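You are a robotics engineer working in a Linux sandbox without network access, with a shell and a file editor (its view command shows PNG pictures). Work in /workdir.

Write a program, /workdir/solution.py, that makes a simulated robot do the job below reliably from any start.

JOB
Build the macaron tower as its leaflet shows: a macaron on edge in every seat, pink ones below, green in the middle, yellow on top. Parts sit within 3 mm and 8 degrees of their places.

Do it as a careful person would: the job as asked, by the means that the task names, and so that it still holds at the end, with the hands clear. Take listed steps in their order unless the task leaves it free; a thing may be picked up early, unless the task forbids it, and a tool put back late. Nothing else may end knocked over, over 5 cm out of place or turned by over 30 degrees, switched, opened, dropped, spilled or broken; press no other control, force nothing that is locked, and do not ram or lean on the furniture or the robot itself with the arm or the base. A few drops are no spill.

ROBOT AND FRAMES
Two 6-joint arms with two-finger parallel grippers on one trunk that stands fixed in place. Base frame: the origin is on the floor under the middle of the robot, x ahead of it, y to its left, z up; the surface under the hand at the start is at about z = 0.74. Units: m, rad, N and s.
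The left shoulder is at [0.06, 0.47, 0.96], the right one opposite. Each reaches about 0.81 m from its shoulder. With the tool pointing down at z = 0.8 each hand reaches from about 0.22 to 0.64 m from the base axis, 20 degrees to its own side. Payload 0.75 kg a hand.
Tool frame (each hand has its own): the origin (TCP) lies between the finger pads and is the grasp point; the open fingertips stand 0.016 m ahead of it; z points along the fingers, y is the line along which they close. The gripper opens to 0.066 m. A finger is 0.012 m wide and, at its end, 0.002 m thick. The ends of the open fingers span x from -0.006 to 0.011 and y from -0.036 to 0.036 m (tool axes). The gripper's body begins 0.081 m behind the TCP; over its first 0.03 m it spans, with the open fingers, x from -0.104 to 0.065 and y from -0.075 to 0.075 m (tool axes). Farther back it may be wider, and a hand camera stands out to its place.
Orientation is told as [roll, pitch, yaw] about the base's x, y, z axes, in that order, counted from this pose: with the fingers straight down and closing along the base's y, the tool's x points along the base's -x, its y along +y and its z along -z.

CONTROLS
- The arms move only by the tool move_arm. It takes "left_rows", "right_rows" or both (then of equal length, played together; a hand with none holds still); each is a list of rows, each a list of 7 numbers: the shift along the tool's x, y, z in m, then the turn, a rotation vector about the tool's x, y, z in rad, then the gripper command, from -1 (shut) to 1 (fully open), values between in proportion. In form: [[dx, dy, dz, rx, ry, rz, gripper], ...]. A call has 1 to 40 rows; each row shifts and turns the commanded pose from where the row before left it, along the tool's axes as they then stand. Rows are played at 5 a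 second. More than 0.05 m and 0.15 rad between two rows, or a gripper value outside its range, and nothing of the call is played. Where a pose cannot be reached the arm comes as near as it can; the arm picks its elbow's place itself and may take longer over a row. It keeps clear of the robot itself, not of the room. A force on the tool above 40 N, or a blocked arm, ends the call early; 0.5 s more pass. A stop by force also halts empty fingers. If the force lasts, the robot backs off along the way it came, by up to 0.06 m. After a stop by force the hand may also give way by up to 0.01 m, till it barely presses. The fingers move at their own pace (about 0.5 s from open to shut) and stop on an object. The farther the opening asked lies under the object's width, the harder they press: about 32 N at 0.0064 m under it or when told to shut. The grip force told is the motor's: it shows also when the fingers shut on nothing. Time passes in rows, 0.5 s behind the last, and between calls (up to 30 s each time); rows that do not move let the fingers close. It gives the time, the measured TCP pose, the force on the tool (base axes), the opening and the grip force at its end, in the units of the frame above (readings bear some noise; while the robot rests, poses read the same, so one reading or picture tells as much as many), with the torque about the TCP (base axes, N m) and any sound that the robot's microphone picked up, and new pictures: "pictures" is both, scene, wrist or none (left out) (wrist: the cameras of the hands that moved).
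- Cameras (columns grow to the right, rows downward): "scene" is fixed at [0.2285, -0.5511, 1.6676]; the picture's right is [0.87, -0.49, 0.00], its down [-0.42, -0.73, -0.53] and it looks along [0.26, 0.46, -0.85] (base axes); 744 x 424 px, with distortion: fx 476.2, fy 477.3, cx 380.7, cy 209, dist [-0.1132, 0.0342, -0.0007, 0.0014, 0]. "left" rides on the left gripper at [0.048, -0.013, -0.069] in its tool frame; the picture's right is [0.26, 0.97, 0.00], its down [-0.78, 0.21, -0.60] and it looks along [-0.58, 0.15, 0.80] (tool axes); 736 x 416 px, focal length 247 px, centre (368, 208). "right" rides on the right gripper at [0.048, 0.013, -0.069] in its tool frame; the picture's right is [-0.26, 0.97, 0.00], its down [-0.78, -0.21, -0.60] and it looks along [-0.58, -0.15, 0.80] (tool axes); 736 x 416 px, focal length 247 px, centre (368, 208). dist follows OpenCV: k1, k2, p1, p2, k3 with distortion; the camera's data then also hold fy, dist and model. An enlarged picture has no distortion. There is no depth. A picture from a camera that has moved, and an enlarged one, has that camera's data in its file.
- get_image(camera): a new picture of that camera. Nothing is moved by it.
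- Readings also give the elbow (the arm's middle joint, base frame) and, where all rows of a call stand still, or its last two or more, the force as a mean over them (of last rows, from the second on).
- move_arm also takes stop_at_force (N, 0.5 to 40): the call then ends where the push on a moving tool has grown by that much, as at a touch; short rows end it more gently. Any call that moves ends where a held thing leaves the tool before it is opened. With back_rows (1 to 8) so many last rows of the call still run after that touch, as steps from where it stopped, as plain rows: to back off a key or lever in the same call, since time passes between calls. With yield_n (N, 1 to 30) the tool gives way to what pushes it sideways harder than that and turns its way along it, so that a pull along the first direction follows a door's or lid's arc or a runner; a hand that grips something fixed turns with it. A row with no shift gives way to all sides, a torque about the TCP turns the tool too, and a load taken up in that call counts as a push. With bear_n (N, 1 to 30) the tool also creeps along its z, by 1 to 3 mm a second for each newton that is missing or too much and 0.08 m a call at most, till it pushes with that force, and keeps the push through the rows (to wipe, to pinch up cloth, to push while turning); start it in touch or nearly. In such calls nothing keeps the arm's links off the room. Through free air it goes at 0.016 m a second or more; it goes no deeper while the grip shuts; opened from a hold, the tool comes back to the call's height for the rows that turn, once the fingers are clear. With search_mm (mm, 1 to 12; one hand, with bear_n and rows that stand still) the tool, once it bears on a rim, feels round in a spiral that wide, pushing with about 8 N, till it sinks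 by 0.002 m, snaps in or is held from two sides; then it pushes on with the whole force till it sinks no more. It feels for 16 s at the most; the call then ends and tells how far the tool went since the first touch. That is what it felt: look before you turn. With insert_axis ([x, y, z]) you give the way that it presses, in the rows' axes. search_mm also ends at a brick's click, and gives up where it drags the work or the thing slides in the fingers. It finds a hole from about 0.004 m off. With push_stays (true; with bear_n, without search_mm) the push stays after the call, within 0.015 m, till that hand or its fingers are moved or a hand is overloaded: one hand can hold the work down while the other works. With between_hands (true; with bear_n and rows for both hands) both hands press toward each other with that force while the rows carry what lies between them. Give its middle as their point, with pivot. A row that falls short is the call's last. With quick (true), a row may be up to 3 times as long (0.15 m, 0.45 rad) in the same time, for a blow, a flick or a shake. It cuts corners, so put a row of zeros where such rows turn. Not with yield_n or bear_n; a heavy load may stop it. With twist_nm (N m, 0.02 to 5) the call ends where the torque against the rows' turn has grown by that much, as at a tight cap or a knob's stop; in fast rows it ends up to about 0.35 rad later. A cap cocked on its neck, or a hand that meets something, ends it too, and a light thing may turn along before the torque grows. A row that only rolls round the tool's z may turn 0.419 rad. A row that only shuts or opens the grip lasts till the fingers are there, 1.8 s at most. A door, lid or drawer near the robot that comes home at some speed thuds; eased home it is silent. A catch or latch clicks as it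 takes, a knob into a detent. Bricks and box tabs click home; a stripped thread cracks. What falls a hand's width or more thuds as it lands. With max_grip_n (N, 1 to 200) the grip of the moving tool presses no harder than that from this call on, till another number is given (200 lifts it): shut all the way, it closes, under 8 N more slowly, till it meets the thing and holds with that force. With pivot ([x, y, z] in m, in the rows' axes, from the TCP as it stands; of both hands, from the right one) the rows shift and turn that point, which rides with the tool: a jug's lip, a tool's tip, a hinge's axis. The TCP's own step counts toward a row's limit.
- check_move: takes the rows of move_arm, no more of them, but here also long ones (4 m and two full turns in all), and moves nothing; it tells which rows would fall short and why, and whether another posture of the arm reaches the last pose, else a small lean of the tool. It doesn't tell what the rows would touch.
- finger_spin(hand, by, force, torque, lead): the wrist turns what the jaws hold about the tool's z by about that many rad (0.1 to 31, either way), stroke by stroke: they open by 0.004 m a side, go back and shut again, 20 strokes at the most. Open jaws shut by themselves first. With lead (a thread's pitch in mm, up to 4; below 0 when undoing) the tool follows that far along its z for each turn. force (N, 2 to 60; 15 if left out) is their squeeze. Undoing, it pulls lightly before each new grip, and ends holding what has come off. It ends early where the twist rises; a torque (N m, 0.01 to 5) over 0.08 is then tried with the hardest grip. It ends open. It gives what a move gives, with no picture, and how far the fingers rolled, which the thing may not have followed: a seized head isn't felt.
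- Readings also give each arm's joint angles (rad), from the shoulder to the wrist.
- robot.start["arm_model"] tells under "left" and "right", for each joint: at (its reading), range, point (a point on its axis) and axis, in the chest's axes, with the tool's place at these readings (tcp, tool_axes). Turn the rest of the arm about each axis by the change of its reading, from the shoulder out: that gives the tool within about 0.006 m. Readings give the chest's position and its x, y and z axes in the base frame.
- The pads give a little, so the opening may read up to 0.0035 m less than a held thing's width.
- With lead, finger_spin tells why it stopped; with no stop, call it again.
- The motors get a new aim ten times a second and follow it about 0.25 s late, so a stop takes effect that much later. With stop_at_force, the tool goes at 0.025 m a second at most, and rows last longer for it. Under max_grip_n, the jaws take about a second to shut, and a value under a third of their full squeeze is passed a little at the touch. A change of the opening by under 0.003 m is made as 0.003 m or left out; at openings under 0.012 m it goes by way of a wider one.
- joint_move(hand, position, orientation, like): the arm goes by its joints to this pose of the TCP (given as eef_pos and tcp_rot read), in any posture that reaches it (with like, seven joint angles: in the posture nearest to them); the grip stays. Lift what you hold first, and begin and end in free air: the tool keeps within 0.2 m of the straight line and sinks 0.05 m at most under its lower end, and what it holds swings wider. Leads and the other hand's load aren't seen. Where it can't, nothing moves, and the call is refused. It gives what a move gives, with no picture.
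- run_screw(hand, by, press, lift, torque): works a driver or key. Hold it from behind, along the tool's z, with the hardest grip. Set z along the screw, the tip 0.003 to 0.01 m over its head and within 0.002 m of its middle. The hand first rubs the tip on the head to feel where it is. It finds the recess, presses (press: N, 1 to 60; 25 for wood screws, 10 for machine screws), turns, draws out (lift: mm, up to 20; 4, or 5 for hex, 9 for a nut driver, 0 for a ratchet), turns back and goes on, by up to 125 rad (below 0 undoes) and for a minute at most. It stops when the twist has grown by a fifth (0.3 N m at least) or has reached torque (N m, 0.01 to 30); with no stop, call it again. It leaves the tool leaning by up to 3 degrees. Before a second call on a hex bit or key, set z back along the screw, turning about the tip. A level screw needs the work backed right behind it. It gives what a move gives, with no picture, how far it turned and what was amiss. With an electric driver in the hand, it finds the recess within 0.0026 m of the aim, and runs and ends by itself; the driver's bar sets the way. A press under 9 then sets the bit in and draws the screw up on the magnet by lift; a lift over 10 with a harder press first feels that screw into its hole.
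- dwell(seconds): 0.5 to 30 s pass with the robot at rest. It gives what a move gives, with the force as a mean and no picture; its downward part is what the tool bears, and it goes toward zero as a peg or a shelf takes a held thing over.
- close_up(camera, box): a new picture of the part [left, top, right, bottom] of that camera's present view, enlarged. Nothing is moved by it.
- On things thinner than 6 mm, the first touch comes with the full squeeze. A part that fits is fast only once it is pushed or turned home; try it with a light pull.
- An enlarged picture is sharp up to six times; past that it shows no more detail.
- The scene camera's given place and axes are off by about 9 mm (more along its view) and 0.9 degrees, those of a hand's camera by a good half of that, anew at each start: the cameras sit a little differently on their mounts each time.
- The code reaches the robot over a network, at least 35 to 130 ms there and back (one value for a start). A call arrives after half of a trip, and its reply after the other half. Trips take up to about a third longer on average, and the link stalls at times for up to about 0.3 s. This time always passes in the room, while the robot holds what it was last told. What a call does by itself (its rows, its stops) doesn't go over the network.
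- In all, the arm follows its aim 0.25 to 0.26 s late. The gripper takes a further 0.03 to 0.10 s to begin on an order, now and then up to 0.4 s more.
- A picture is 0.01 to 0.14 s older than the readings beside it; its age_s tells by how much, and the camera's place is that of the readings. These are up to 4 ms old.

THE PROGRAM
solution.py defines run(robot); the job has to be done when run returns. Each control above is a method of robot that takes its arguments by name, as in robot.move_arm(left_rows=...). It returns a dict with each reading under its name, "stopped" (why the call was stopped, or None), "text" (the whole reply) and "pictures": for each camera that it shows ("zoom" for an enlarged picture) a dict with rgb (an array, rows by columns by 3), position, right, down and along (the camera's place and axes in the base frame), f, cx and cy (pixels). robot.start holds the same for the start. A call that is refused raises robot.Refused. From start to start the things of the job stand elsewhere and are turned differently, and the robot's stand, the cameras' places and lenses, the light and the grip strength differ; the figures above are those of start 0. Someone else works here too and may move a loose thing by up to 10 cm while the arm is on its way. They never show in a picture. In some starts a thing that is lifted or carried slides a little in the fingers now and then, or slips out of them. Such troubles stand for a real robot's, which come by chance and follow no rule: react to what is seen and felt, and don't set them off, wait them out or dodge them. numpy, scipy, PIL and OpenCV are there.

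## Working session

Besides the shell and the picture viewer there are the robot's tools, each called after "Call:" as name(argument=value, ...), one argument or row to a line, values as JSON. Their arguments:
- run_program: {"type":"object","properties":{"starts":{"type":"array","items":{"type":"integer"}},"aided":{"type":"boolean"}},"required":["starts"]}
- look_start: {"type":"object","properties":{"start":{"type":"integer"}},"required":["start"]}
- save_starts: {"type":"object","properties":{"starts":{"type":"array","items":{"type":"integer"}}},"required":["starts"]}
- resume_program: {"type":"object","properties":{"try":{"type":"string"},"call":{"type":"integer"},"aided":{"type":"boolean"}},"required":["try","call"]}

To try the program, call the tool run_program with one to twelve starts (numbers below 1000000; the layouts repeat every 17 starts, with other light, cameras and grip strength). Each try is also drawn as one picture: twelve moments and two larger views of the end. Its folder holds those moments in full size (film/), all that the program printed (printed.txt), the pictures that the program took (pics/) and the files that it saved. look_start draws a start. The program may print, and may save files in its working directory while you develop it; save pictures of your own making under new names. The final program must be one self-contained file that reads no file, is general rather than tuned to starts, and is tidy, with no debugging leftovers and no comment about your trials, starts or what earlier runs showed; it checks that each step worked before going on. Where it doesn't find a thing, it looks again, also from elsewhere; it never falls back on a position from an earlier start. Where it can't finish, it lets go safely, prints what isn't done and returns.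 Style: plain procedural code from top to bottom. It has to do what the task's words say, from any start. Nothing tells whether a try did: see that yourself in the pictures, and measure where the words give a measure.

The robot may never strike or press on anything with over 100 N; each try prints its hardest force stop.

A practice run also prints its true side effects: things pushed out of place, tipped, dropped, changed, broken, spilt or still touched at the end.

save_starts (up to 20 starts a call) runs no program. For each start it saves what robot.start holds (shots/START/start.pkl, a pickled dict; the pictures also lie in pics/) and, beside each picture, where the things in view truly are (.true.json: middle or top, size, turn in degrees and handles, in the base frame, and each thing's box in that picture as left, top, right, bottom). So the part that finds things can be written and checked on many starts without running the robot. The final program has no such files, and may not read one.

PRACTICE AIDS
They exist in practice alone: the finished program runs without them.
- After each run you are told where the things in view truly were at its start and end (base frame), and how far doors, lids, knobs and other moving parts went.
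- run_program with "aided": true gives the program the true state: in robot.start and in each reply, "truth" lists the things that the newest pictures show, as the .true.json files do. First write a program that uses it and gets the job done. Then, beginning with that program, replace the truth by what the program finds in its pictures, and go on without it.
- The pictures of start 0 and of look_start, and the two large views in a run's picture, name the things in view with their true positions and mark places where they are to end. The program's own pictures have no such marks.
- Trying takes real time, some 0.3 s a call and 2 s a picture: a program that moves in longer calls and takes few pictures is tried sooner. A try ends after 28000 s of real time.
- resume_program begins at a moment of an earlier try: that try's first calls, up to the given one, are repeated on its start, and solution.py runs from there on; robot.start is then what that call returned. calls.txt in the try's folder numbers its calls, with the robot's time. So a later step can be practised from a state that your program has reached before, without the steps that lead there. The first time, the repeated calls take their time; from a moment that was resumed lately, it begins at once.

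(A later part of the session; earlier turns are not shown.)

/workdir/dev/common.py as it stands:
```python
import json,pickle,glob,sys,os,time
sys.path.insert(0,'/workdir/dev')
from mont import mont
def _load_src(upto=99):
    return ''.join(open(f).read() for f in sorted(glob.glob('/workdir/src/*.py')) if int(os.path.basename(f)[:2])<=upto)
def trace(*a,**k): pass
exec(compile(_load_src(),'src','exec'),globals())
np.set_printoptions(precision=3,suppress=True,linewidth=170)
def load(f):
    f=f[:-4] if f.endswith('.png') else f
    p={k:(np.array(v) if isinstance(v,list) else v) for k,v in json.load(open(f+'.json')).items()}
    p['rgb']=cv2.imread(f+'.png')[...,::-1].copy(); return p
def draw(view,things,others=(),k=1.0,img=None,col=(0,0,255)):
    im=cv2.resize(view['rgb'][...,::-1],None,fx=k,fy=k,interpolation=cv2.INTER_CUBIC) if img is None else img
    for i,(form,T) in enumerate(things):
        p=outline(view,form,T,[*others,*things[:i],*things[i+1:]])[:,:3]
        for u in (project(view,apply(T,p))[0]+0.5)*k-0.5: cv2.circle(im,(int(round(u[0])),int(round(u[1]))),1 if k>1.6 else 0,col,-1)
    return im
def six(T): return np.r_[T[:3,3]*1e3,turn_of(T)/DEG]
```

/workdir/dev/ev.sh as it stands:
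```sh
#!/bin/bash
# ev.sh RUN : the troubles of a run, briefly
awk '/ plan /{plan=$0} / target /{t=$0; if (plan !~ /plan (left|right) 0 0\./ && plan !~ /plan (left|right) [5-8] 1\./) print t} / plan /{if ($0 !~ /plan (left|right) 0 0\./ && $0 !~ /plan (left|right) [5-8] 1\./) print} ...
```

```bash
cd /workdir && cat src/55_colours.py src/58_reaching.py
```

```text
# ---------------------------------------------------------------- seeing macarons

SHELL_POINTS = MACARON_SOLID[abs(MACARON_SOLID[:, 1]) > 7 * MM]
AXES = [rot_z(azimuth) @ rot_x(rise * DEG) for rise, count, span in ((90, 1, 2), (62, 6, 2), (32, 10, 2), (0, 6, 1))
        for azimuth in np.arange(count) * span * np.pi / count]


def shell_pixels(view, T, others, points=SHELL_POINTS):
    """Rows and columns at which the view shows the shells of a macaron at the pose T."""
    pixels = project(view, apply(T, 0.92 * points))[0]
    shown = in_picture(view, pixels) & ~hidden(apply(T, points), view['pose'][:3, 3], [(MACARON, T), *others])
    return tuple(pixels[shown].round().astype(int).T[::-1])


def cast_of(view):
    """How far each pixel is off the greys and browns: below 0 for pink, above 0 for green and yellow."""
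    cast = np.log(cv2.GaussianBlur(view['rgb'].astype(np.float32), (0, 0), 0.8) + 10) @ np.float32([-0.58, 1, -0.42])
    return cast - np.median(cast)


def read_tints(hand, view, rack, tints):
    """Notes the cast and the coolness of the macarons in a full rack; tells whether all are known.

    Glare is left out, and the coolest pixels count, since the table throws a warm light on the others."""
    for k, seat in enumerate(rack['seats']):
        others = in_hand(hand) + pieces_of([rack], (rack, k))
        pixels = shell_pixels(view, rack['pose'] @ seat, others, SHELL_POINTS[SHELL_POINTS[:, 2] > 0])
        colours = view['rgb'][pixels]
        fair = colours.max(1) < 240
        if tints[k] is None and len(colours) > 40 and fair.sum() > 7:
            tints[k] = np.median(cast_of(view)[pixels][fair]), np.percentile(np.log(colours[fair] + 10.0) @ [-1, 0.6, 0.4], 90)
    return None not in tints


def colour_map(view, colour):
    """How much each pixel has the cast of that colour, from 0 to 1."""
    return np.clip((-10 if colour == 'pink' else 10) * cast_of(view) - 0.4, 0, 1)


def colour_share(view, colour, T, others):
    """How much of a macaron at the pose T has that colour in the view; glare hardly counts, and a hidden one has none."""
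    pixels = shell_pixels(view, T, others)
    weights = np.where(view['rgb'][pixels].max(1) < 245, 1, 0.15)
    return np.average(colour_map(view, colour)[pixels], weights=weights) if len(weights) > 25 else 0


def freedom(slack, reach=(0.005, 0.005, 0.005)):
    """The spread for the fit of a macaron, which looks the same however it is turned about its axis."""
    return [*reach, slack, 1e-4, slack]


def fit_macaron(view, colour, starts, shifts, others, spread, possible=lambda T: True):
    """The best fit of a macaron that lies shifted from one of the start poses, and its score.

    A fit counts less where it lacks the colour, or where most of it would be hidden."""
    blur = np.clip(1.5 * MM * view['f'] / norm((starts[0] - view['pose'])[:3, 3]), 1, 6)
    maps = edge_maps(view, blur) + edge_maps({'rgb': np.dstack([30 * colour_map(view, colour)] * 3)}, blur)
    scores = np.array([edge_scores(view, maps, LONE_MACARON, T, shifts, others) for T in starts])
    fits = [(starts[0], 0)]
    for k in np.argsort(-scores.max(1))[:12]:
        start = pose(shifts[scores[k].argmax()]) @ starts[k]
        T, score = fit(view, LONE_MACARON, start, spread, others, (8, 4, 2, 0))
        if possible(T):
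            shown = len(outline(view, LONE_MACARON, T, others)) / (len(outline(view, LONE_MACARON, T)) + 1)
            fits.append((T, score * min(1, colour_share(view, colour, T, others) / 0.7) * min(1, shown / 0.6)))
    return best_of(fits)


def see_held(hand, view, around):
    """Measures how the macaron lies between the fingers, which keep it in their middle, unless other things hide it."""
    tool, others = tool_now(hand), in_hand(hand)[:1] + around
    start = tool @ pose((0, -hand['held'][1, 3], 0)) @ hand['held']
    if len(outline(view, LONE_MACARON, start, others)) < 0.87 * len(outline(view, LONE_MACARON, start, others[:1])):
        return
    spread = freedom(0.06, np.where(abs(hand['held'][1, :3]) > 0.8, 0.0005, 0.004))
    T, score = fit(view, LONE_MACARON, start, spread, others, (10, 6, 3, 0))
    if score < 0.66:
        shifts = cube(18 * MM, 2 * MM)
        shifts = shifts[shifts[:, 1] == 0] @ tool[:3, :3].T
        starts = [start @ rot_x(a) @ rot_z(b) for a in (0, -0.3, 0.3) for b in (0, -0.3, 0.3)]
        T, score = best_of([(T, score + 0.03), fit_macaron(view, hand['colour'], starts, shifts, others, spread)])
    trace('held', inv(start) @ T, (inv(tool) @ T)[:3, 3], score, view=view, form=LONE_MACARON, at=T, others=others)
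    if score > 0.45:
        hand['held'] = inv(tool) @ T


def see_stray(hand, world, stray):
    """Measures a stray macaron against the hand, and gives the view; one that isn't seen counts as missing again."""
    nearest = min(standing(world), key=lambda thing: norm((thing['pose'] - stray['pose'])[:2, 3]) - thing['radius'])
    before, view = nearest['pose'], snapshot(hand)
    near = norm((before - stray['pose'])[:2, 3]) < nearest['radius'] + 0.06
    if near and not corrected(hand) and measure(hand, view, nearest, wider=False):
        stray['pose'] = nearest['pose'] @ inv(before) @ stray['pose']
    if not stray['filled'][0]:
        return view
    view, known = snapshot(hand, stray['pose'][:3, 3], 0.06), stray['pose']
    others = in_hand(hand) + pieces_of(nearest['group'])
    spread = freedom(1e-4 if abs(known[2, 1]) > 0.9999 else 0.05)
    T, score = best_of([fit_macaron(view, stray['filled'][0], [known], cube(reach, reach / 8), others, spread)
                        for reach in (8 * MM, 24 * MM)])
    trace('stray', inv(known) @ T, score, view=view, form=LONE_MACARON, at=T, others=others)
    if score < 0.35:
        stray['filled'][0] = None
        return None
    stray['pose'] = T
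    return view


def sits_well(hand, view, thing, index, colour, leeway=1):
    """Whether a macaron of that colour is in its place in a seat; its distance from the camera is measured less well."""
    place, others = thing['pose'] @ thing['seats'][index], in_hand(hand) + pieces_of(thing['group'], (thing, index))
    T, score = fit(view, LONE_MACARON, place, freedom(0.08, [0.003] * 3), others, (6, 3, 0))
    shift, ray = (T - place)[:3, 3], (T - view['pose'])[:3, 3]
    shift -= 0.65 * ray * (shift @ ray) / (ray @ ray)
    share = colour_share(view, colour, T, others)
    if leeway == 1 or score < 0.65 or share < 0.7: trace('seated', thing['name'], index, inv(place) @ T, round(norm(shift) / MM, 1), share, score, view=view, form=LONE_MACARON, at=T, others=others)
    there = score > (0.5 if share > 0.5 else 0.67)
    return there and norm(shift) < 3 * MM * leeway and norm(turn_of(inv(place) @ T)) < 8 * DEG * leeway


def count_seats(hand, view, tier, shares):
    """Notes how well each seat of a tier shows its macaron's colour; tells whether all do."""
    for k, seat in enumerate(tier['seats']):
        share = colour_share(view, tier['filled'][k], tier['pose'] @ seat, in_hand(hand) + pieces_of(tier['group'], (tier, k)))
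        shares[k] = max(shares[k], share)
    trace('count', tier['name'], np.array(shares))
    return min(shares) > 0.6


def odd_patches(hand, world, colour, point):
    """Directions from the hand's camera to patches of a colour, near a point, for which no known macaron accounts."""
    view = snapshot(hand)
    patches = colour_map(view, colour)
    for thing in sorted(standing(world), key=lambda thing: -norm(thing['pose'][:3, 3] - point)):
        seen = norm((thing['pose'][:3, 3] - point)[:2]) < thing['radius'] + 0.2 and measure(hand, view, thing, wider=False)
        view = seen or view
        for member in thing['group']:
            for seat, held in zip(member['seats'], member['filled']):
                pixels, depth = project(view, apply(member['pose'] @ seat, MACARON_SOLID * (1.1 if seen else 2)))
                if held and depth.min() > 0.02:
                    cv2.fillConvexPoly(patches, cv2.convexHull(pixels.round().astype(np.int32)), 0)
    trace('patches', view={**view, 'rgb': (view['rgb'] * (0.35 + 0.65 * patches[..., None])).astype(np.uint8)}, form=MACARON, at=np.eye(4))
    patches, eye, rays = cv2.GaussianBlur(patches, (0, 0), 4), view['pose'][:3, 3], []
    while patches.max() > 0.5 and len(rays) < 4:
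        row, column = np.unravel_index(patches.argmax(), patches.shape)
        part = cv2.connectedComponents(np.uint8(patches > 0.8 * patches.max()))[1]
        rows, columns = np.nonzero(part == part[row, column])
        middle = np.array([columns.mean(), rows.mean()])
        patches[cv2.dilate(np.uint8(part == part[row, column]), np.ones((13, 13))) > 0] = 0
        ray = view['pose'][:3, :3] @ np.r_[(middle - view['centre']) / view['f'], 1]
        if ray[2] < 0 and norm((eye + ray * (TABLE - eye[2]) / ray[2] - point)[:2]) < 0.22:
            rays.append(ray / -ray[2])
    return rays


def stray_along(hand, world, colour, ray):
    """The pose of a macaron that lies in a direction from the hand's camera, or None, and the view of it."""
    eye, pieces = (tool_now(hand) @ hand['mount'])[:3, 3], pieces_of(world['things'])
    places = np.array([eye + ray * (eye[2] - z) for z in np.arange(TABLE + 0.012, safe_height(world) - 0.03, 0.012)])
    room = np.minimum(gaps(places, pieces), places[:, 2] - TABLE)
    places = places[(room > 0) & (room < 0.028)]
    if not len(places):
        return None, None
    view = snapshot(hand, places[0], 0.08)
    others = in_hand(hand) + [(form, T) for form, T in pieces if norm(places - T[:3, 3]).min() < 0.16]

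    def clearances(T):
        points = apply(T, np.vstack([MACARON_SOLID, 0.6 * MACARON_SOLID, np.zeros(3)]))
        return gaps(points, others).min(), points[:, 2].min() - TABLE

    def at_rest(T):
        things, table = clearances(T)
        stable = things < 6 * MM or (table < 12 * MM and not 0.3 < abs(T[2, 1]) < 0.9999)
        return stable and things > -6 * MM and table > -12 * MM

    shifts = cube(18 * MM, 3 * MM)
    shifts = shifts[abs(shifts @ ray / norm(ray)) < 4 * MM]
    (flat, flat_score), (T, score) = (
        fit_macaron(view, colour, [pose(place) @ axis for place in places for axis in axes], shifts, others, freedom(slack), at_rest)
        for axes, slack in ((AXES[:1], 1e-4), (AXES, 0.25)))
    if flat_score > 0.87 * score:
        T, score = flat, flat_score
    trace('STRAY?', T[:3, 3], T[:3, 1], np.array(clearances(T)), score, flat_score, view=view, form=LONE_MACARON, at=T, others=others)
    things, table = clearances(T)
    return (None if score < 0.53 else T if things < 6 * MM else pose(ray * table) @ T), view


def find_macaron(world, tier, colour):
    """Searches the table for a macaron that is missing, outward from where it was last."""
    points = [np.array([x, y, TABLE]) for x in (0.27, 0.45, 0.63) for y in np.arange(-0.5, 0.51, 0.2)]
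    last = np.r_[world['last place'][:2], TABLE]
    for point in [last] + sorted(points, key=lambda point: norm(point - last)):
        hand = nearer_first(world, point)[0]
        hover(hand, world, point, 0.04, 0, 0.02)
        for ray in odd_patches(hand, world, colour, point):
            T, view = stray_along(hand, world, colour, ray)
            if T is None or any(norm(T[:3, 3] - place) < 0.03 for place in world['out of reach']):
                continue
            for thing in (tier, *world['racks']):
                for k, seat in enumerate(thing['seats']):
                    near = not thing['filled'][k] and norm((thing['pose'] @ seat - T)[:3, 3]) < 12 * MM
                    if near and sits_well(hand, view, thing, k, colour):
                        thing['filled'][k] = colour
                        return True
            world['things'].append(new_thing(STRAY, T, colour))
            return True
    return False


# ---------------------------------------------------------------- reaching for things

TOO_HARD = 2.6
STAND = blank(shape([box((-100, 205), (-600, 600), (700, 828))], 1))


def cheapest(options, *costs):
    """The option with the least sum of the costs, and that sum; a later cost is only worked out where it may decide."""
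    queue = [(0, 0, k) for k in range(len(options))]
    while queue:
        total, done, k = heapq.heappop(queue)
        if done == len(costs):
            return options[k], total
        heapq.heappush(queue, (total + costs[done](*options[k]), done + 1, k))
    return None, np.inf


def crowding(T, opening, obstacles):
    """How near the hand comes to the table or an obstacle, on the scale of strain; farther back it needs more room."""
    form, obstacles = hand_shape(opening), [(STAND, np.eye(4)), *obstacles]
    own = form['edges'][:, :3]
    theirs = np.vstack([apply(inv(T) @ P, piece['edges'][::2, :3]) for piece, P in obstacles])
    room = np.r_[np.minimum(gaps(apply(T, own), obstacles), apply(T, own)[:, 2] - TABLE), gaps(theirs, [(form, np.eye(4))])]
    depth = np.clip(-np.r_[own[:, 2], theirs[:, 2]], 0, 0.15)
    least = (room - 0.08 * depth).min() / MM
    return 0.5 * np.exp(-0.4 * least) + 0.4 * max(0, -least)


def far_from(world, T):
    """The pose at a safe height from which the tool comes to T along its own axis."""
    return T @ pose((0, 0, max(0, safe_height(world) - T[2, 3]) / min(T[2, 2], -0.6)))


def creep(hand, T, tolerance):
    """A short move among things; tells whether nothing held the tool back."""
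    return glide(hand, T) and norm((tool_now(hand) - T)[:3, 3]) < tolerance


def home_in(hand, world, thing, goal, back, in_order=lambda view: True):
    """Brings the tool to the pose goal() at a thing; the last part comes from the side back of it.

    That part only begins when a new look bears out that the tool is lined up for it."""
    end, blocks = goal(), 0
    if not travel(hand, far_from(world, pose(2 * back) @ end), safe_height(world)):
        return False
    for attempt in range(10):
        view = see_stray(hand, world, thing) if is_stray(thing) else measure(hand, snapshot(hand), thing)
        if view and hand['held'] is not None:
            see_held(hand, view, pieces_of(thing['group']))
        change, end = inv(end) @ goal(), goal()
        if not view or norm(change[:3, 3]) > 0.035 or norm(turn_of(change)) > 25 * DEG or not in_order(view) or blocks == 2:
            return False
        start = pose(back) @ end
        miss, leeway = (tool_now(hand) - start)[:3, 3], 1 + attempt / 3
        trace('miss', inv(start) @ tool_now(hand))
        miss -= 0.6 * back * (miss @ back) / (back @ back)
        if attempt == 0:
            moved = follow(hand, [joints_to(hand, pose(share * back) @ end) for share in (2, 1.3)], 0.12)
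        elif attempt == 1 or norm(miss) > leeway * MM or norm(turn_of(inv(start) @ tool_now(hand))) > (1 + leeway) * DEG:
            moved = line_up(hand, start, end)
        elif creep(hand, pose(0.45 * back) @ end, 6 * MM) and creep(hand, end, 4.5 * MM):
            trace('end', inv(end) @ tool_now(hand))
            return norm((tool_now(hand) - end)[:3, 3]) < 2.5 * MM or hand['held'] is not None or glide(hand, end)
        else:
            trace('BLOCKED', inv(end) @ tool_now(hand))
            moved, blocks = glide(hand, pose(1.3 * back) @ end), blocks + 1
        if not moved:
            return False
    return False


def grab(hand, load, held, width, force):
    """Shuts the fingers on a shape that lies at the pose held in the tool frame; tells whether they have it."""
    before = hand['opening']
    set_grip(hand, 0, force)
    hand.update(load=load, held=held, width=width, taken=hand['read'])
    trace('grip', hand['opening'])
    if not holds(hand):
        set_grip(hand, before)
    return hand['held'] is not None


def let_go(hand, opening):
    hand['held'] = None
    set_grip(hand, opening)


def put_back(hand, world):
    """Sets down what a hand still holds where it was taken from."""
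    if holds(hand):
        travel(hand, raised(hand['taken'], 0.025), safe_height(world) + 0.02, 0.15)
        line_up(hand, raised(hand['taken'], 0.02), hand['taken'])
        glide(hand, raised(hand['taken'], 2 * MM), learn=False)
        let_go(hand, hand['width'] + 12 * MM)
        back_off(hand, UP, (0.015, 0.04))
```

```bash
cd /workdir && cat src/60_macarons.py src/70_tiers.py src/90_run.py
```

```text
# ---------------------------------------------------------------- moving macarons

SOFT_GRIP = 3.5
# A hold has the tool's pose in the macaron's frame, its width, and the openings on the way to it and on letting it go.
HOLDS = [{'tool': FINGERS_DOWN @ pose((-4 * MM, 0, -17.5 * MM)),
          'width': 23 * MM, 'before': 37 * MM, 'after': 29 * MM, 'penalty': 0}]
HOLDS += [{'tool': rot_x(tilt) @ rot_z(90 * DEG) @ FINGERS_DOWN @ pose((-4 * MM, 0, (3 * np.sin(tilt) ** 2 - 14) * MM)),
           'width': 41 * MM, 'before': 51 * MM, 'after': 47 * MM, 'penalty': 0.5} for tilt in np.arange(-75, 91, 15) * DEG]
# The turns that leave a macaron as it is.
TURNS = [rot_z(flip) @ rot_y(spin) for flip in (0, np.pi) for spin in np.arange(0, 360, 10) * DEG]


def way_out(thing, index, T):
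    """The direction in which the tool at the pose T leaves a seat."""
    up = UP if is_stray(thing) else (thing['pose'] @ thing['seats'][index])[:3, 2]
    up = up - T[:3, 1] * (up @ T[:3, 1])
    return up / norm(up)


def best_turn(hand, world, thing, index, tool, opening):
    """The turn of the macaron in a seat that suits the arm, its camera and the room that there is, and its cost."""
    seat = thing['seats'][index]
    obstacles = pieces_of(world['things'], (thing, index))
    crown = apply(thing['pose'] @ seat, [(x * MM, 0, 0) for x in (-10, 0, 10)]) + 15 * MM * UP

    def effort(_, T):
        near = pose(0.044 * way_out(thing, index, T)) @ T
        return max(strain(hand, T), strain(hand, near)) + 0.1 * strain(hand, far_from(world, near))

    options = [(turn, thing['pose'] @ seat @ turn @ tool) for turn in TURNS]
    option, cost = cheapest([(turn, T) for turn, T in options if T[2, 2] < -np.cos(56 * DEG)],
                            lambda _, T: 0.5 * np.arccos(min(1, -T[2, 2])) ** 2 + T[2, 1] ** 2,
                            effort, lambda _, T: hidden(crown, (T @ hand['mount'])[:3, 3], obstacles).mean(),
                            lambda _, T: crowding(T, opening, obstacles))
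    return (option[0], cost) if cost < TOO_HARD else (None, np.inf)


def free_spots(world):
    """The roomiest places between the racks at which a macaron can be laid flat."""
    right, left = sorted(rack['pose'][1, 3] for rack in world['racks'])
    points = np.array([(x, y, TABLE + 18 * MM) for x in np.arange(0.3, 0.61, 0.05) for y in np.linspace(right, left, 9)])
    room = gaps(points, pieces_of(world['things']), 0.09)
    return [new_thing(STRAY, pose(points[k]) @ rot_x(90 * DEG))
            for k in np.argsort(0.05 * points[:, 0] - room)[:4] if room[k] > 0.04]


def best_target(hand, world, tier, hold, detour):
    """The best (thing, index, penalty) for a macaron in that hold, and its cost.

    That is an empty seat on the hand's side that keeps the tier balanced, or another; or else a place from which
    it can be gripped anew."""
    arms = np.array([(tier['pose'] @ seat - tier['pose'])[:2, 3] for seat in tier['seats']])
    load = arms[[bool(colour) for colour in tier['filled']]].sum(0)
    empty = sorted((k for k, colour in enumerate(tier['filled']) if not colour),
                   key=lambda k: norm(load + arms[k]) - hand['sign'] * arms[k, 1])
    targets = [(tier, k, 0 if k == empty[0] else 0.5) for k in empty]
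    for rack in world['racks']:
        taken = np.array([seat[:3, 3] for seat, colour in zip(SLOTS, rack['filled']) if colour]).reshape(-1, 3)
        targets += [(rack, k, detour + 0.2 * (norm(taken - seat[:3, 3]) < 0.05).sum())
                    for k, seat in enumerate(SLOTS) if not rack['filled'][k]]
    targets += [(spot, 0, 2 * detour + 1) for spot in free_spots(world)]
    return cheapest(targets, lambda thing, k, penalty: penalty,
                    lambda thing, k, _: best_turn(hand, world, thing, k, hold['tool'], hold['after'])[1])


def take(hand, world, thing, index, hold):
    """Lifts a macaron out of its seat; tells whether the fingers got there. One that is out of its seat counts as missing."""
    def in_its_seat(view):
        if not (is_stray(thing) or sits_well(hand, view, thing, index, thing['filled'][index], 2)):
            thing['filled'][index] = None
        return thing['filled'][index]

    grasp = thing['seats'][index] @ best_turn(hand, world, thing, index, hold['tool'], hold['before'])[0] @ hold['tool']
    up = way_out(thing, index, thing['pose'] @ grasp)
    set_grip(hand, hold['before'])
    if not home_in(hand, world, thing, lambda: thing['pose'] @ grasp, 0.022 * up, in_its_seat):
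        return False
    hand['colour'], thing['filled'][index] = thing['filled'][index], None
    grab(hand, MACARON, inv(hold['tool']), hold['width'], SOFT_GRIP)
    back_off(hand, up, (0.012, 0.03))
    return True


def put(hand, world, thing, index, hold):
    """Sets the held macaron into a seat, and notes it there if it sits well; tells whether it was let go."""
    turn = best_turn(hand, world, thing, index, hold['tool'], hold['after'])[0]
    place = thing['seats'][index] @ turn
    up = way_out(thing, index, thing['pose'] @ place @ hold['tool'])

    def goal():
        deeper = (inv(hold['tool']) - hand['held'])[2, 3]
        return pose(up * np.clip(deeper, 3 * MM, 6 * MM)) @ thing['pose'] @ place @ inv(hand['held'])

    if not home_in(hand, world, thing, goal, 0.021 * up):
        return False
    let_go(hand, hold['after'])
    back_off(hand, up, (0.012, 0.035))
    if not is_stray(thing):
        thing['filled'][index] = hand['colour']
        view = measure(hand, snapshot(hand), thing)
        if not (view and sits_well(hand, view, thing, index, hand['colour'])):
            trace('BADLY SEATED', thing['name'], index)
            thing['filled'][index] = None
    return True


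def move_macaron(world, tier, source, index, tries):
    """Moves a macaron to the tier, or to where it can be gripped better; tells whether there is a way to try."""
    detour = (0.8 if is_stray(source) else 1.6) + 0.3 * tries
    nearer = nearer_first(world, (source['pose'] @ source['seats'][index])[:3, 3])[0]
    (hand, hold), cost = cheapest(
        [(hand, hold) for hand in world['hands'] for hold in HOLDS],
        lambda hand, hold: hold['penalty'] + 0.3 * (hand is not nearer) + 0.5 * source['failed'].count((index, id(hold))),
        lambda hand, hold: best_turn(hand, world, source, index, hold['tool'], hold['before'])[1],
        lambda hand, hold: best_target(hand, world, tier, hold, detour)[1])
    trace('plan', hand['side'], [h is hold for h in HOLDS].index(True), cost)
    if cost == np.inf:
        if is_stray(source):
            world['out of reach'].append(source['pose'][:3, 3])
            source['filled'][0] = None
        return is_stray(source)
    make_room(world, hand)
    if not take(hand, world, source, index, hold):
        trace('TAKE FAILED')
        source['failed'].append((index, id(hold)))
        if not (is_stray(source) or find(hand, world, source)):
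            return False
    for _ in range(4):
        if not holds(hand):
            break
        (thing, k, _), cost = best_target(hand, world, tier, hold, detour)
        trace('target', thing['name'], k, cost)
        if cost == np.inf or put(hand, world, thing, k, hold):
            break
        trace('PUT FAILED', hand['opening'], tool_now(hand))
        if holds(hand) and not is_stray(thing):
            find(hand, world, thing)
    put_back(hand, world)
    world['last place'] = tool_now(hand)[:3, 3] + 0.03 * tool_now(hand)[:3, 2]
    return True


def recount(world, tier):
    """Looks at all seats of a filled tier, and notes those as empty that don't show their macaron."""
    hand, shares = nearer_first(world, tier['pose'][:3, 3])[0], [0] * len(tier['seats'])
    inspect(hand, world, tier, lambda view: count_seats(hand, view, tier, shares))
    tier['filled'] = [colour if share > 0.3 else None for colour, share in zip(tier['filled'], shares)]
    world['last place'] = tier['pose'][:3, 3]


def fill(world, tier, colour):
    """Fills the seats of a tier with the macarons of a colour; one that is missing is searched for and comes first."""
    tries, counted = 0, False
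    while tries < 12:
        world['things'] = [thing for thing in world['things'] if not is_stray(thing) or thing['filled'][0]]
        racks = sorted(world['racks'], key=lambda rack: -rack['filled'].count(colour))
        sources = [(thing, k) for thing in [*filter(is_stray, world['things']), *racks]
                   for k, held in enumerate(thing['filled']) if held == colour]
        empty = tier['filled'].count(None)
        trace('=====', colour, empty, len(sources), tries, world=world)
        if not empty and counted:
            return True
        if not empty:
            recount(world, tier)
            counted = True
        elif len(sources) < empty:
            trace('LOST', world['last place'], post=world)
            if not find_macaron(world, tier, colour):
                return False
        else:
            if not (keep_base_near(world) and move_macaron(world, tier, *sources[0], tries)):
                return False
            tries = 0 if tier['filled'].count(None) < empty else tries + 1
    return False


# ---------------------------------------------------------------- moving the base and the tiers

COLUMN_WIDTH, SEAT_LENGTH, WIDE_OPENING, FIRM_GRIP = 28 * MM, 40 * MM, 54 * MM, 25
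COLUMN_REACH = 0.73


def column_grasps(hand, thing):
    """The width of a thing's column, and (tool pose in the thing's frame, penalty) pairs for gripping it."""
    facing = azimuth_of(thing['pose'][:3, 3] - hand['shoulder']) - yaw_of(thing['pose'])
    return COLUMN_WIDTH, [(pose((0, 0, thing['column'] - 10 * MM)) @ rot_z(facing + swing) @ rot_y(-tilt) @ FINGERS_DOWN
                           @ pose((-4 * MM, 0, -2 * MM)), 0.3 * tilt ** 2 + 0.1 * swing ** 2)
                          for tilt in np.arange(0, 66, 5) * DEG for swing in np.arange(-60, 61, 15) * DEG]


def seat_grasps(tier):
    """The same for gripping an empty seat by its ends, from outside."""
    return SEAT_LENGTH, [(pose((*1.07 * seat[:2, 3], 13 * MM)) @ rot_z(azimuth_of(-seat[:2, 3]) + swing) @ rot_y(-tilt)
                          @ FINGERS_DOWN @ pose((-4 * MM, 0, -16 * MM)), 0.3 * tilt ** 2 + 8 * swing ** 2)
                         for seat in tier['seats'] for tilt in np.arange(0, 56, 5) * DEG for swing in (-0.2, 0, 0.2)]


def grip_firmly(hand, world, thing, width, grasps, ends):
    """Takes the grasp with which the arm best gets a thing to one of the end poses; gives that pose's number, or None."""
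    obstacles, others = pieces_of(world['things']), pieces_of(other for other in world['things'] if other is not thing)
    (grasp, _, number), cost = cheapest(
        [(grasp, penalty, k) for grasp, penalty in grasps for k in range(len(ends))], lambda grasp, penalty, k: penalty,
        lambda grasp, _, k: max(strain(hand, raised(T @ grasp, rise)) for T in (thing['pose'], ends[k]) for rise in (0, 0.04)),
        lambda grasp, _, k: crowding(thing['pose'] @ grasp, WIDE_OPENING, obstacles),
        lambda grasp, _, k: crowding(ends[k] @ grasp, WIDE_OPENING, others))
    trace('column', cost, grasp)
    set_grip(hand, WIDE_OPENING)
    if cost > TOO_HARD or not home_in(hand, world, thing, lambda: thing['pose'] @ grasp, -0.028 * (thing['pose'] @ grasp)[:3, 2]):
        return None
    if grab(hand, thing['shape'], inv(tool_now(hand)) @ thing['pose'], width, FIRM_GRIP):
        return number
    leave(hand)
    return None


def leave(hand):
    """Stops pushing, opens the fingers and draws them back."""
    glide(hand, tool_now(hand), learn=False)
    let_go(hand, WIDE_OPENING)
    back_off(hand, -tool_now(hand)[:3, 2], (0.02, 0.06))


def slide(hand, world, thing, width, grasps, way):
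    """Slides a thing over the table by the shift that way() gives."""
    if grip_firmly(hand, world, thing, width, grasps, [pose(way()) @ thing['pose']]) is None:
        return
    start, shift = tool_now(hand), way()
    path = [joints_to(hand, pose(t * shift) @ start) for t in np.linspace(0, 1, int(norm(shift) / 0.04) + 2)[1:]]
    follow(hand, path, 0.03, learn=False)
    trace('slid', shift, (tool_now(hand) - start)[:3, 3], hand['reply']['stopped'], hand['reply'][hand['side'] + '_force'])
    move_group(thing, pose((tool_now(hand) - start)[:3, 3] * [1, 1, 0]) @ thing['pose'])
    leave(hand)


def building_place(world):
    """The place nearest to both shoulders to which the base can slide without touching anything."""
    base = world['base']
    start = base['pose'][:3, 3]
    around = np.vstack([apply(thing['pose'], thing['shape']['edges'][:, :3] if thing['shape']['hulls'] else MACARON_SOLID)[:, :2]
                        for thing in world['things'] if thing is not base])
    least = min(base['radius'] + 0.02, norm(around - start[:2]).min() - 2 * MM)

    def free(place):
        return all(norm(around - (start + t * (place - start))[:2]).min() > least for t in np.linspace(0, 1, 20))

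    places = [start] + [np.array([x, y, TABLE]) for x in np.arange(0.33, 0.7, 0.01) for y in np.arange(-0.2, 0.2, 0.01)]
    places.sort(key=lambda place: max(norm(place - hand['shoulder']) for hand in world['hands']))
    return next(place for place in places if free(place))


def keep_base_near(world):
    """Slides the base, which is too heavy to lift, to where both hands reach all its seats; tells whether it is seen."""
    base = world['base']
    if len(base['group']) > 1 or norm(base['pose'][:3, 3] - world['site']) < 0.045:
        return True
    hand = nearer_first(world, base['pose'][:3, 3])[0]
    for attempt in range(4):
        if not find(hand, world, base):
            return False
        if attempt == 3 or norm(building_place(world) - base['pose'][:3, 3]) < 0.04:
            break
        slide(hand, world, base, *column_grasps(hand, base), lambda: building_place(world) - base['pose'][:3, 3])
    world['site'] = base['pose'][:3, 3].copy()
    return True


def watch(eye, hand, below, tier, expected):
    """Measures from the other hand how a tier stands over the one below; gives its pose, or None."""
    carrier = (hand_shape(hand['opening']), tool_now(hand))
    view = snapshot(eye, raised(below['pose'], 0.03)[:3, 3], 0.11)
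    view = measure(eye, view, below, [carrier, (tier['shape'], expected)], wider=False)
    if not view:
        return None
    others = [carrier, *in_hand(eye)]
    T, score = locate(view, tier['shape'], expected, 0.021, np.array([-6, 0, 6]) * DEG, others, (-0.009, -0.003, 0.003, 0.009))
    trace('watch', inv(expected) @ T, score, view=view, form=tier['shape'], at=T, others=others)
    return T if score > SEEN else None


def lower_onto_peg(hand, eye, tier, below, key):
    """Lines the carried tier up over the peg and lowers it; tells whether it is home."""
    def offset():
        T = watch(eye, hand, below, tier, tool_now(hand) @ hand['held']) if holds(hand) else None
        if T is not None:
            hand['held'] = inv(tool_now(hand)) @ T
            trace('off', inv(below['pose'] @ key) @ T)
            return inv(below['pose'] @ key) @ T

    for _ in range(12):
        off = offset()
        if off is None:
            return False
        end = below['pose'] @ key @ inv(hand['held'])
        if not line_up(hand, raised(end, 0.016), end, 0.7 * MM):
            return False
        if norm(off[:3, 3] - 0.016 * UP) > 4 * MM or norm(turn_of(off)) > 2 * DEG:
            continue
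        for heights, engaged in (((0.012, 0.006), 9.5 * MM), ((-0.002,), 5 * MM)):
            off = offset() if all(glide(hand, raised(end, height), learn=height > 0.01) for height in heights) else None
            if off is None:
                return False
            if off[2, 3] > engaged or norm(off[:2, 3]) > 3 * MM:
                break
        else:
            return True
        glide(hand, raised(end, 0.02))
    return False


def carry_tier(hand, eye, world, tier, below, key, swing):
    """Carries the gripped tier onto the peg, while the other hand's camera watches; tells whether it is home."""
    point = below['pose'][:3, 3]
    back_off(hand, UP, (0.015, 0.04))
    travel(eye, viewpoint(eye, point, point[2] + 0.17, swing, 0.25), safe_height(world))
    set_grip(eye, FULL_OPENING)
    return (holds(hand) and measure(eye, snapshot(eye, point + 0.03 * UP, 0.16), below, reach=0.13)
            and travel(hand, raised(below['pose'] @ key, 0.035) @ inv(hand['held']), safe_height(world) + 0.02, 0.15)
            and lower_onto_peg(hand, eye, tier, below, key))


def stack(world, tier, below):
    """Sets a tier onto the peg of the one below; if its column is too far off, it is first pulled nearer by a seat."""
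    keys = [pose((0, 0, below['column'])) @ rot_z(k * 120 * DEG) for k in range(3)]
    if not keep_base_near(world):
        return False
    for attempt, swing in enumerate((0, 0, 0, 0.35, -0.35, 0.2, -0.2)):
        hand, eye = nearer_first(world, tier['pose'][:3, 3])
        if not ((tier['fallen'] or find(hand, world, below, lambda view: read_key(hand, below)))
                and find(hand, world, tier, lambda view: tier['name'] == TOP['name'] or read_key(hand, tier))):
            return False
        away = (tier['pose'][:3, 3] - hand['shoulder']) * [1, 1, 0]
        if norm(away) > COLUMN_REACH and attempt < 3:
            slide(hand, world, tier, *seat_grasps(tier), lambda: -0.045 * away / norm(away))
            continue
        number = grip_firmly(hand, world, tier, *column_grasps(hand, tier), [below['pose'] @ key for key in keys])
        if number is None:
            continue
        if not carry_tier(hand, eye, world, tier, below, keys[number], swing):
            trace('TIER FAILED', hand['opening'], tool_now(hand), post=world)
            put_back(hand, world)
            continue
        leave(hand)
        rest(hand, safe_height(world) + 0.07)
        T = watch(eye, hand, below, tier, below['pose'] @ keys[number])
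        tier.update(pose=below['pose'] @ keys[number] if T is None else T, fallen=True)
        off = inv(below['pose'] @ keys[number]) @ tier['pose']
        trace('off', off)
        if T is not None and norm(off[:3, 3]) < 2.5 * MM and norm(turn_of(off)) < 4 * DEG:
            tier.update(pose=below['pose'] @ keys[number], fallen=False, group=below['group'])
            below['group'].append(tier)
            return True
    return False


# ---------------------------------------------------------------- the job

def new_world(robot):
    """The hands and the things, each with the part of the table on which it is searched for."""
    things = []
    for kind, x, y, reach in ((RACK, 0.5, 0.28, 0.28), (RACK, 0.5, -0.28, 0.28), (BASE, 0.55, 0, 0.28),
                              (MIDDLE, 0.6, 0, 0.49), (TOP, 0.6, 0, 0.49)):
        things.append(new_thing(kind, pose((x, y, TABLE)), 'unknown' if kind is RACK else None))
        things[-1]['region'] = np.array([x, y, TABLE]), reach
    return {'robot': robot, 'hands': [new_hand(robot, side) for side in ('left', 'right')], 'things': things,
            'racks': things[:2], 'base': things[2], 'middle': things[3], 'top': things[4], 'site': np.zeros(3),
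            'out of reach': []}


def ready_hand(hand, world):
    """Calibrates a hand's camera, if need be again before another background."""
    robot, side = hand['robot'], hand['side']
    for inward in np.array([10, 40, -10, 65]) * DEG:
        if calibrate(hand, robot.get_image(camera=side)['pictures'][side]):
            return True
        rest(hand, 1.0, inward)
    return False


def sort_colours(world):
    """Tells the macarons' colours apart; the pink ones of each rack set the balance of its camera."""
    tints = [[None] * len(SLOTS) for _ in world['racks']]
    for hand, rack, noted in zip(world['hands'], world['racks'], tints):
        if not find(hand, world, rack, lambda view: read_tints(hand, view, rack, noted)):
            return False
    cast, coolness = np.moveaxis(tints, 2, 0)
    pink = cast < np.median(cast)
    coolness = coolness - (coolness * pink).sum(1, keepdims=True) / pink.sum(1, keepdims=True).clip(1)
    yellow = ~pink & (coolness <= np.sort(coolness[~pink])[len(TOP['seats']) - 1])
    trace('shades', cast, coolness)
    for rack, colours in zip(world['racks'], np.where(pink, 'pink', np.where(yellow, 'yellow', 'green'))):
        rack['filled'] = colours.tolist()
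    return True


def build(world):
    """Takes the leaflet's steps in their order; gives the names of those that aren't done."""
    steps = [('calibrating the cameras', lambda: all(ready_hand(hand, world) for hand in world['hands'])),
             ('finding the parts', lambda: all(spot(world, thing) for thing in world['things'])),
             ('sorting the macarons', lambda: sort_colours(world)),
             ('the base', lambda: keep_base_near(world)),
             ('the pink macarons', lambda: fill(world, world['base'], 'pink')),
             ('the middle tier', lambda: stack(world, world['middle'], world['base'])),
             ('the green macarons', lambda: fill(world, world['middle'], 'green')),
             ('the top tier', lambda: stack(world, world['top'], world['middle'])),
             ('the yellow macarons', lambda: fill(world, world['top'], 'yellow'))]
    for number, (name, step) in enumerate(steps):
        if number < world.get('step', 0): continue  # trace
        world['step'] = number  # trace
        trace('#####', name, world=world)
        try:
            done = step()
        except world['robot'].Refused as refusal:
            print('A call was refused:', refusal)
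            done = False
        if not done:
            return [name for name, _ in steps[number:]]
    return []


def finish(world, left_over):
    for hand in world['hands']:
        put_back(hand, world)
        rest(hand, safe_height(world))
    trace('END', post=world)
    print('Not done: ' + ', '.join(left_over) + '.' if left_over else 'The tower is built.')


def run(robot):
    world = new_world(robot)
    finish(world, build(world))
```

```bash
cd /workdir && ls runs/032_start48 | grep -v -E '^(v|ck)[0-9]' | head -20; dev/ev.sh 032_start48; echo; dev/ev.sh 032_start49; ls runs/032_start48/film
```

```text
calls.txt
film
film.png
log.txt
pics
printed.txt
solution.py
 532  911s plan right 0 1.008 
 550  942s target middle tier 5 0.6075 
 599 1014s plan right 0 1.07 
 614 1042s target middle tier 3 0.7225 
 760 1318s TAKE FAILED 
 782 1353s DROP 5 27 [ 0.495 -0.071  1.021] 
 790 1362s STRAY? [ 0.529 -0.258  0.749] [ 0. -0.  1.] [ 0.03  -0.003] 0.7838 0.7838 v256
 790 1362s plan right 3 2.746 
 839 1433s BLOCKED [-12.0 -5.3 -5.4 | 0.3 -1.1 0.7] 
 860 1455s BLOCKED [-5.7 -3.6 -0.7 | 0.3 -0.4 -0.1] 
 861 1457s TAKE FAILED 
 861 1457s plan right 10 3.627 
 894 1510s BLOCKED [2.6 2.4 -3.6 | -0.5 0.3 -0.2] 
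 907 1524s BLOCKED [1.9 2.6 -3.5 | -0.4 0.3 -0.1] 
 910 1526s TAKE FAILED 
 910 1526s plan right 9 2.733 
 987 1620s TAKE FAILED 
 987 1620s plan right 10 3.295 
1028 1672s target top tier 1 1.665 

  93  233s TAKE FAILED 
  96  240s plan left 0 1.336 
 113  270s target base 2 0.4952 
 190  395s DROP 5 15 [0.423 0.141 0.893] 
 198  402s STRAY? [0.403 0.265 0.766] [0.115 0.303 0.946] [-0.     0.011] 0.7575 0.5771 v060
 198  402s plan left 3 2.668 
 242  476s STRAY? [0.405 0.263 0.772] [-0.287  0.035  0.957] [0.    0.017] 0.8558 0.6673 v072
 242  476s plan left 9 2.007 
 270  523s BLOCKED [20.0 -3.4 -18.2 | 0.0 -1.4 0.9] 
 311  565s TAKE FAILED 
 311  565s plan left 4 2.415 
 347  621s STRAY? [0.405 0.261 0.772] [-0.297  0.027  0.954] [0.    0.018] 0.8616 0.6587 v094
 347  621s plan left 9 2.021 
 367  662s target base 0 0.9638 
 606 1009s DROP 12 21 [ 0.365 -0.078  0.891] 
         ?? [0.374, -0.197, 0.751] 100.0 tilt 0
 614 1016s STRAY? [ 0.381 -0.198  0.751] [-0. -0.  1.] [ 0.015 -0.   ] 0.6714 0.6714 v171
 614 1016s plan right 3 3.836 
 632 1058s target rack 6 2.298 
 651 1088s BLOCKED [1.0 -0.5 -2.5 | 0.2 -0.2 -0.8] 
 761 1247s DROP 14 23 [0.433 0.054 0.913] 
 762 1248s TIER FAILED 0 [433.5 54.8 913.2 | 19.5 169.9 -1.2] 
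 910 1527s !!! stopped in row 3 (right hand): the held thing left the tool; the commanded pose is now the measured one ['stopped i
 919 1535s STRAY? [ 0.43  -0.214  0.775] [-0. -0.  1.] [0.003 0.023] 0.7575 0.7575 v267
 919 1535s plan right 3 2.286 
 926 1560s TAKE FAILED 
 933 1570s STRAY? [ 0.43  -0.213  0.775] [-0.311  0.021  0.95 ] [0.002 0.021] 0.8628 0.656 v275
 933 1570s plan right 3 1.857 
 940 1593s TAKE FAILED 
 947 1603s STRAY? [ 0.429 -0.213  0.776] [-0.32  -0.017  0.947] [0.002 0.021] 0.8524 0.6691 v283
 947 1603s plan right 9 1.844 
         ?? [0.431, -0.208, 0.772] 78.0 tilt 108
 975 1651s STRAY? [ 0.43  -0.214  0.773] [-0.154 -0.924  0.35 ] [0.    0.012] 0.7046 0.3713 v292
 975 1651s plan right 0 1.089 
 995 1690s target middle tier 2 0.566 
1103 1866s TAKE FAILED 
00_0s.png
01_47s.png
02_103s.png
03_185s.png
04_287s.png
05_465s.png
06_637s.png
07_834s.png
08_1028s.png
09_1280s.png
10_1505s.png
11_1735s.png
```

```bash
cd /workdir && cat dev/trace.py dev/show.py dev/crop.py dev/t_track.py; cat runs/032_start48/printed.txt | tail -30 | cut -c1-1500
```

```text
# ---- development only
import pickle, time, os, zlib, base64
np.set_printoptions(precision=3, suppress=True, linewidth=200)
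_T = {'n': 0, 'calls': 0, 'clock': 0, 'truth': None, 't0': time.time()}
_RESUME = None
import builtins
def print(*a, flush=False):
    line = ' '.join(map(str, a))
    with open('log.txt', 'a') as f: f.write(line + '\n')
    if any(k in line for k in ('Not done', 'built', 'real ')): builtins.print(line[:330], flush=True)
def _fmt(x):
    if isinstance(x, np.ndarray) and x.shape == (4, 4):
        return '[%s | %s]' % (' '.join('%.1f' % v for v in x[:3, 3] * 1e3), ' '.join('%.1f' % v for v in turn_of(x) / DEG))
    if isinstance(x, (float, np.floating)): return '%.4g' % x
    return str(x).replace('\n', '')
class _Pk(pickle.Pickler):
    def persistent_id(s, o):
        if isinstance(o, _Spy): return 'robot'
        for k in ('BASE', 'MIDDLE', 'TOP', 'RACK'):
            for f in ('shape', 'seats'):
                if o is globals()[k][f]: return k + ' ' + f
        if isinstance(o, np.ndarray) and o.ndim == 3 and o.dtype == np.uint8: return 'img %d %d' % o.shape[:2]
def trace(*a, view=None, form=None, at=None, others=(), world=None, post=None):
    tag = ''
    if post is not None: world = post
    if world is not None:
        with open('ck%04d.pkl' % _T['calls'], 'wb') as f: _Pk(f).dump(world)
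    if view is not None:
        _T['n'] += 1; tag = 'v%03d' % _T['n']
        at = a[2] if at is None else at
        with open(tag + '.pkl', 'wb') as f:
            small = lambda F: {'hulls': [(p.astype(np.float32), m, r) for p, m, r in F['hulls']], 'edges': F['edges'].astype(np.float32)}
            f.write(zlib.compress(pickle.dumps(dict(jpg=cv2.imencode('.png', view['rgb'])[1], view={k: view[k] for k in ('pose', 'f', 'centre')}, form=small(form), at=at, others=[(small(blank(F)), T) for F, T in others], what=str(a[:2]), truth=_T['truth'])), 1))
    print('%4d %4.0fs' % (_T['calls'], _T['clock']), *map(_fmt, a), tag, flush=True)
    if post is not None and _T['truth'] and _POST: _post(post)
_POST = True
def _post(world):
    """True state: every macaron against the nearest true seat."""
    seen = {}; robot = world['robot'].r
    for cam in ('scene', 'left', 'right'):
        _T['calls'] += 1
        for t in robot.get_image(camera=cam).get('truth') or []: seen[(t['name'], tuple(t['centre']))] = t
    seats = []
    for t in seen.values():
        K = {'tower base': BASE, 'middle tier': MIDDLE, 'top tier': TOP}.get(t['name'])
        if K:
            print('   true', t['name'], t['centre'], t['yaw'], t['tilt'])
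            seats += [(K['name'], pose((*t['centre'][:2], t['foot_top_z'][0])) @ rot_z(t['yaw'] * DEG) @ S) for S in K['seats']]
        if t['name'] == 'macaron rack': seats += [('rack', pose((*t['centre'][:2], TABLE)) @ rot_z((t['yaw'] + 90) * DEG) @ S) for S in SLOTS]
    seats += [('rack', r['pose'] @ S) for r in world['racks'] for S in SLOTS]
    out = []
    for t in seen.values():
        if t['name'] == 'macaron' and seats:
            d, n = min((norm(S[:3, 3] - t['centre']) * 1e3, n) for n, S in seats)
            out.append('%s %.1f/%d' % (n[0], d, min(t['tilt'], 180 - t['tilt'])) if d < 3 or (n == 'rack' and d < 22 and abs(t['centre'][2] - 0.768) < 0.002) else '?? %s %s tilt %s' % (t['centre'], t['yaw'], t['tilt']))
    print('   TRUE macarons', len(out), sorted(o for o in out if o[0] != 'r'), flush=True)
def _moved(truth):
    for t in truth:
        if t['name'] == 'macaron': continue
        key = t['name'] + (' L' if t['name'] == 'macaron rack' and t['centre'][1] > 0 else '')
        old = _T.setdefault('things', {}).get(key); _T['things'][key] = t
        if old and 'centre' in t and (norm(np.subtract(old['centre'][:2], t['centre'][:2])) > 0.004 or t.get('tilt') != old.get('tilt') and abs(t.get('tilt', 0) - old.get('tilt', 0)) > 5):
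            print('%4d      MOVED' % _T['calls'], key, old['centre'], old.get('yaw'), '->', t['centre'], t.get('yaw'), t.get('tilt'), flush=True)
class _Spy:
    def __init__(s, r): s.r = r; s.start = r.start; s.Refused = r.Refused
    def __getattr__(s, n):
        def f(**k):
            _T['calls'] += 1
            r = getattr(s.r, n)(**k); _T['clock'] = r.get('clock', _T['clock'])
            if r.get('truth'): _T['truth'] = r['truth']; _moved(r['truth'])
            extra = [l for l in r['text'].split('\n') if l and not l.startswith(('clock', 'left_', 'right_', 'chest', 'left joints', 'right joints'))]
            if n in ('move_arm', 'joint_move') and (extra or r['stopped']): trace('!!!', r['stopped'], extra)
            return r
        return f
_run = run
def run(robot):
    spy = _Spy(robot)
    if _RESUME:
        import io
        class U(pickle.Unpickler):
            def persistent_load(s, p):
                p = p.split()
                return spy if p[0] == 'robot' else np.zeros((int(p[1]), int(p[2]), 3), np.uint8) if p[0] == 'img' else globals()[p[0]][p[1]]
        _T['calls'] = _RESUME[0]
        globals().get('_experiment', lambda w: finish(w, build(w)))(_fix(U(io.BytesIO(zlib.decompress(base64.b64decode(_RESUME[1])))).load()))
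    else: _run(spy)
    print('real %.0f s, cpu %.0f s' % (time.time() - _T['t0'], time.process_time()))
def _fix(w):
    """Brings a world from an older checkpoint up to date."""
    w.setdefault('out of reach', [])
    for t in w['things']: t.setdefault('failed', [])
    return w
from common import *
def loadv(run,n):
    import zlib; b=open((glob.glob(f'/workdir/runs/{run}/v{int(n):03d}.pkl')+glob.glob(f'/workdir/runs/{run}*/v{int(n):03d}.pkl'))[0],'rb').read(); d=pickle.loads(zlib.decompress(b) if b[0]==0x78 else b); d['view']['rgb']=cv2.imdecode(d['jpg'],1); return d
if __name__=='__main__':
    ims=[]; k=float(os.environ.get('K',1)); cols=int(os.environ.get('C',2))
    for n in sys.argv[2:]:
        d=loadv(sys.argv[1],n); v=d['view']; v['rgb']=(255*(v['rgb']/255.)**0.75).astype(np.uint8)
        im=draw(v,[(d['form'],d['at'])] if not os.environ.get('RAW') else [],d['others'],k=k); im=cv2.resize(im,(int(736*k),int(416*k))) if im.shape[1]!=int(736*k) or im.shape[0]!=int(416*k) else im
        cv2.putText(im,n,(5,20),0,0.7,(255,255,255),2); ims.append(im)
    while len(ims)%cols: ims.append(ims[0]*0)
    cv2.imwrite('/tmp/m.png',np.vstack([np.hstack(ims[i:i+cols]) for i in range(0,len(ims),cols)]))
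"""crop.py run:n ...  -> /tmp/m.png, each view cropped round the fitted thing (env R half-size px, K zoom, C cols, RAW)"""
from show import *
R=int(os.environ.get('R',70)); k=float(os.environ.get('K',3)); cols=int(os.environ.get('C',4)); ims=[]
for a in sys.argv[1:]:
    run,n=a.split(':'); d=loadv(run,n); v=d['view']; v['rgb']=(255*(v['rgb']/255.)**0.75).astype(np.uint8)
    im=draw(v,[(d['form'],d['at'])] if not os.environ.get('RAW') else [],d['others'],k=k)
    c=(project(v,d['at'][:3,3])[0]*k).astype(int); r=int(R*k); im=cv2.copyMakeBorder(im,r,r,r,r,0)
    c=c.clip(0,np.array(im.shape[1::-1])-2*r); im=im[c[1]:c[1]+2*r,c[0]:c[0]+2*r].copy(); cv2.putText(im,a,(5,20),0,0.6,(255,255,255),2); ims.append(im)
while len(ims)%cols: ims.append(ims[0]*0)
cv2.imwrite('/tmp/m.png',np.vstack([np.hstack(ims[i:i+cols]) for i in range(0,len(ims),cols)]))
"""t_track.py RUN : changes of the true macaron set, view by view"""
import re,sys,glob,pickle,zlib,numpy as np
d='/workdir/runs/'+sys.argv[1]; lo,hi=(int(sys.argv[2]),int(sys.argv[3])) if len(sys.argv)>2 else (0,9999)
seen=[]
for l in open(d+'/log.txt'):
    m=re.search(r'^ *(\d+) .* (v\d+)$',l.strip('\n'))
    if not m: continue
    t=pickle.loads(zlib.decompress(open(f'{d}/{m[2]}.pkl','rb').read()))['truth'] or []
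    for x in t:
        if x['name']!='macaron': continue
        c=np.array(x['centre']); tl=min(x['tilt'],180-x['tilt'])
        normal=(abs(c[2]-0.768)<0.0015 and tl>86) or (76<tl<84) or c[2]>0.8 and tl>60
        if not normal and not any(np.linalg.norm(c-p)<0.003 and abs(tl-q)<8 for p,q in seen):
            seen.append((c,tl))
            if lo<=int(m[1])<=hi: print(m[1],m[2],c,tl,'|',l[11:50])
The tower is built.
real 4550 s, cpu 497 s
```

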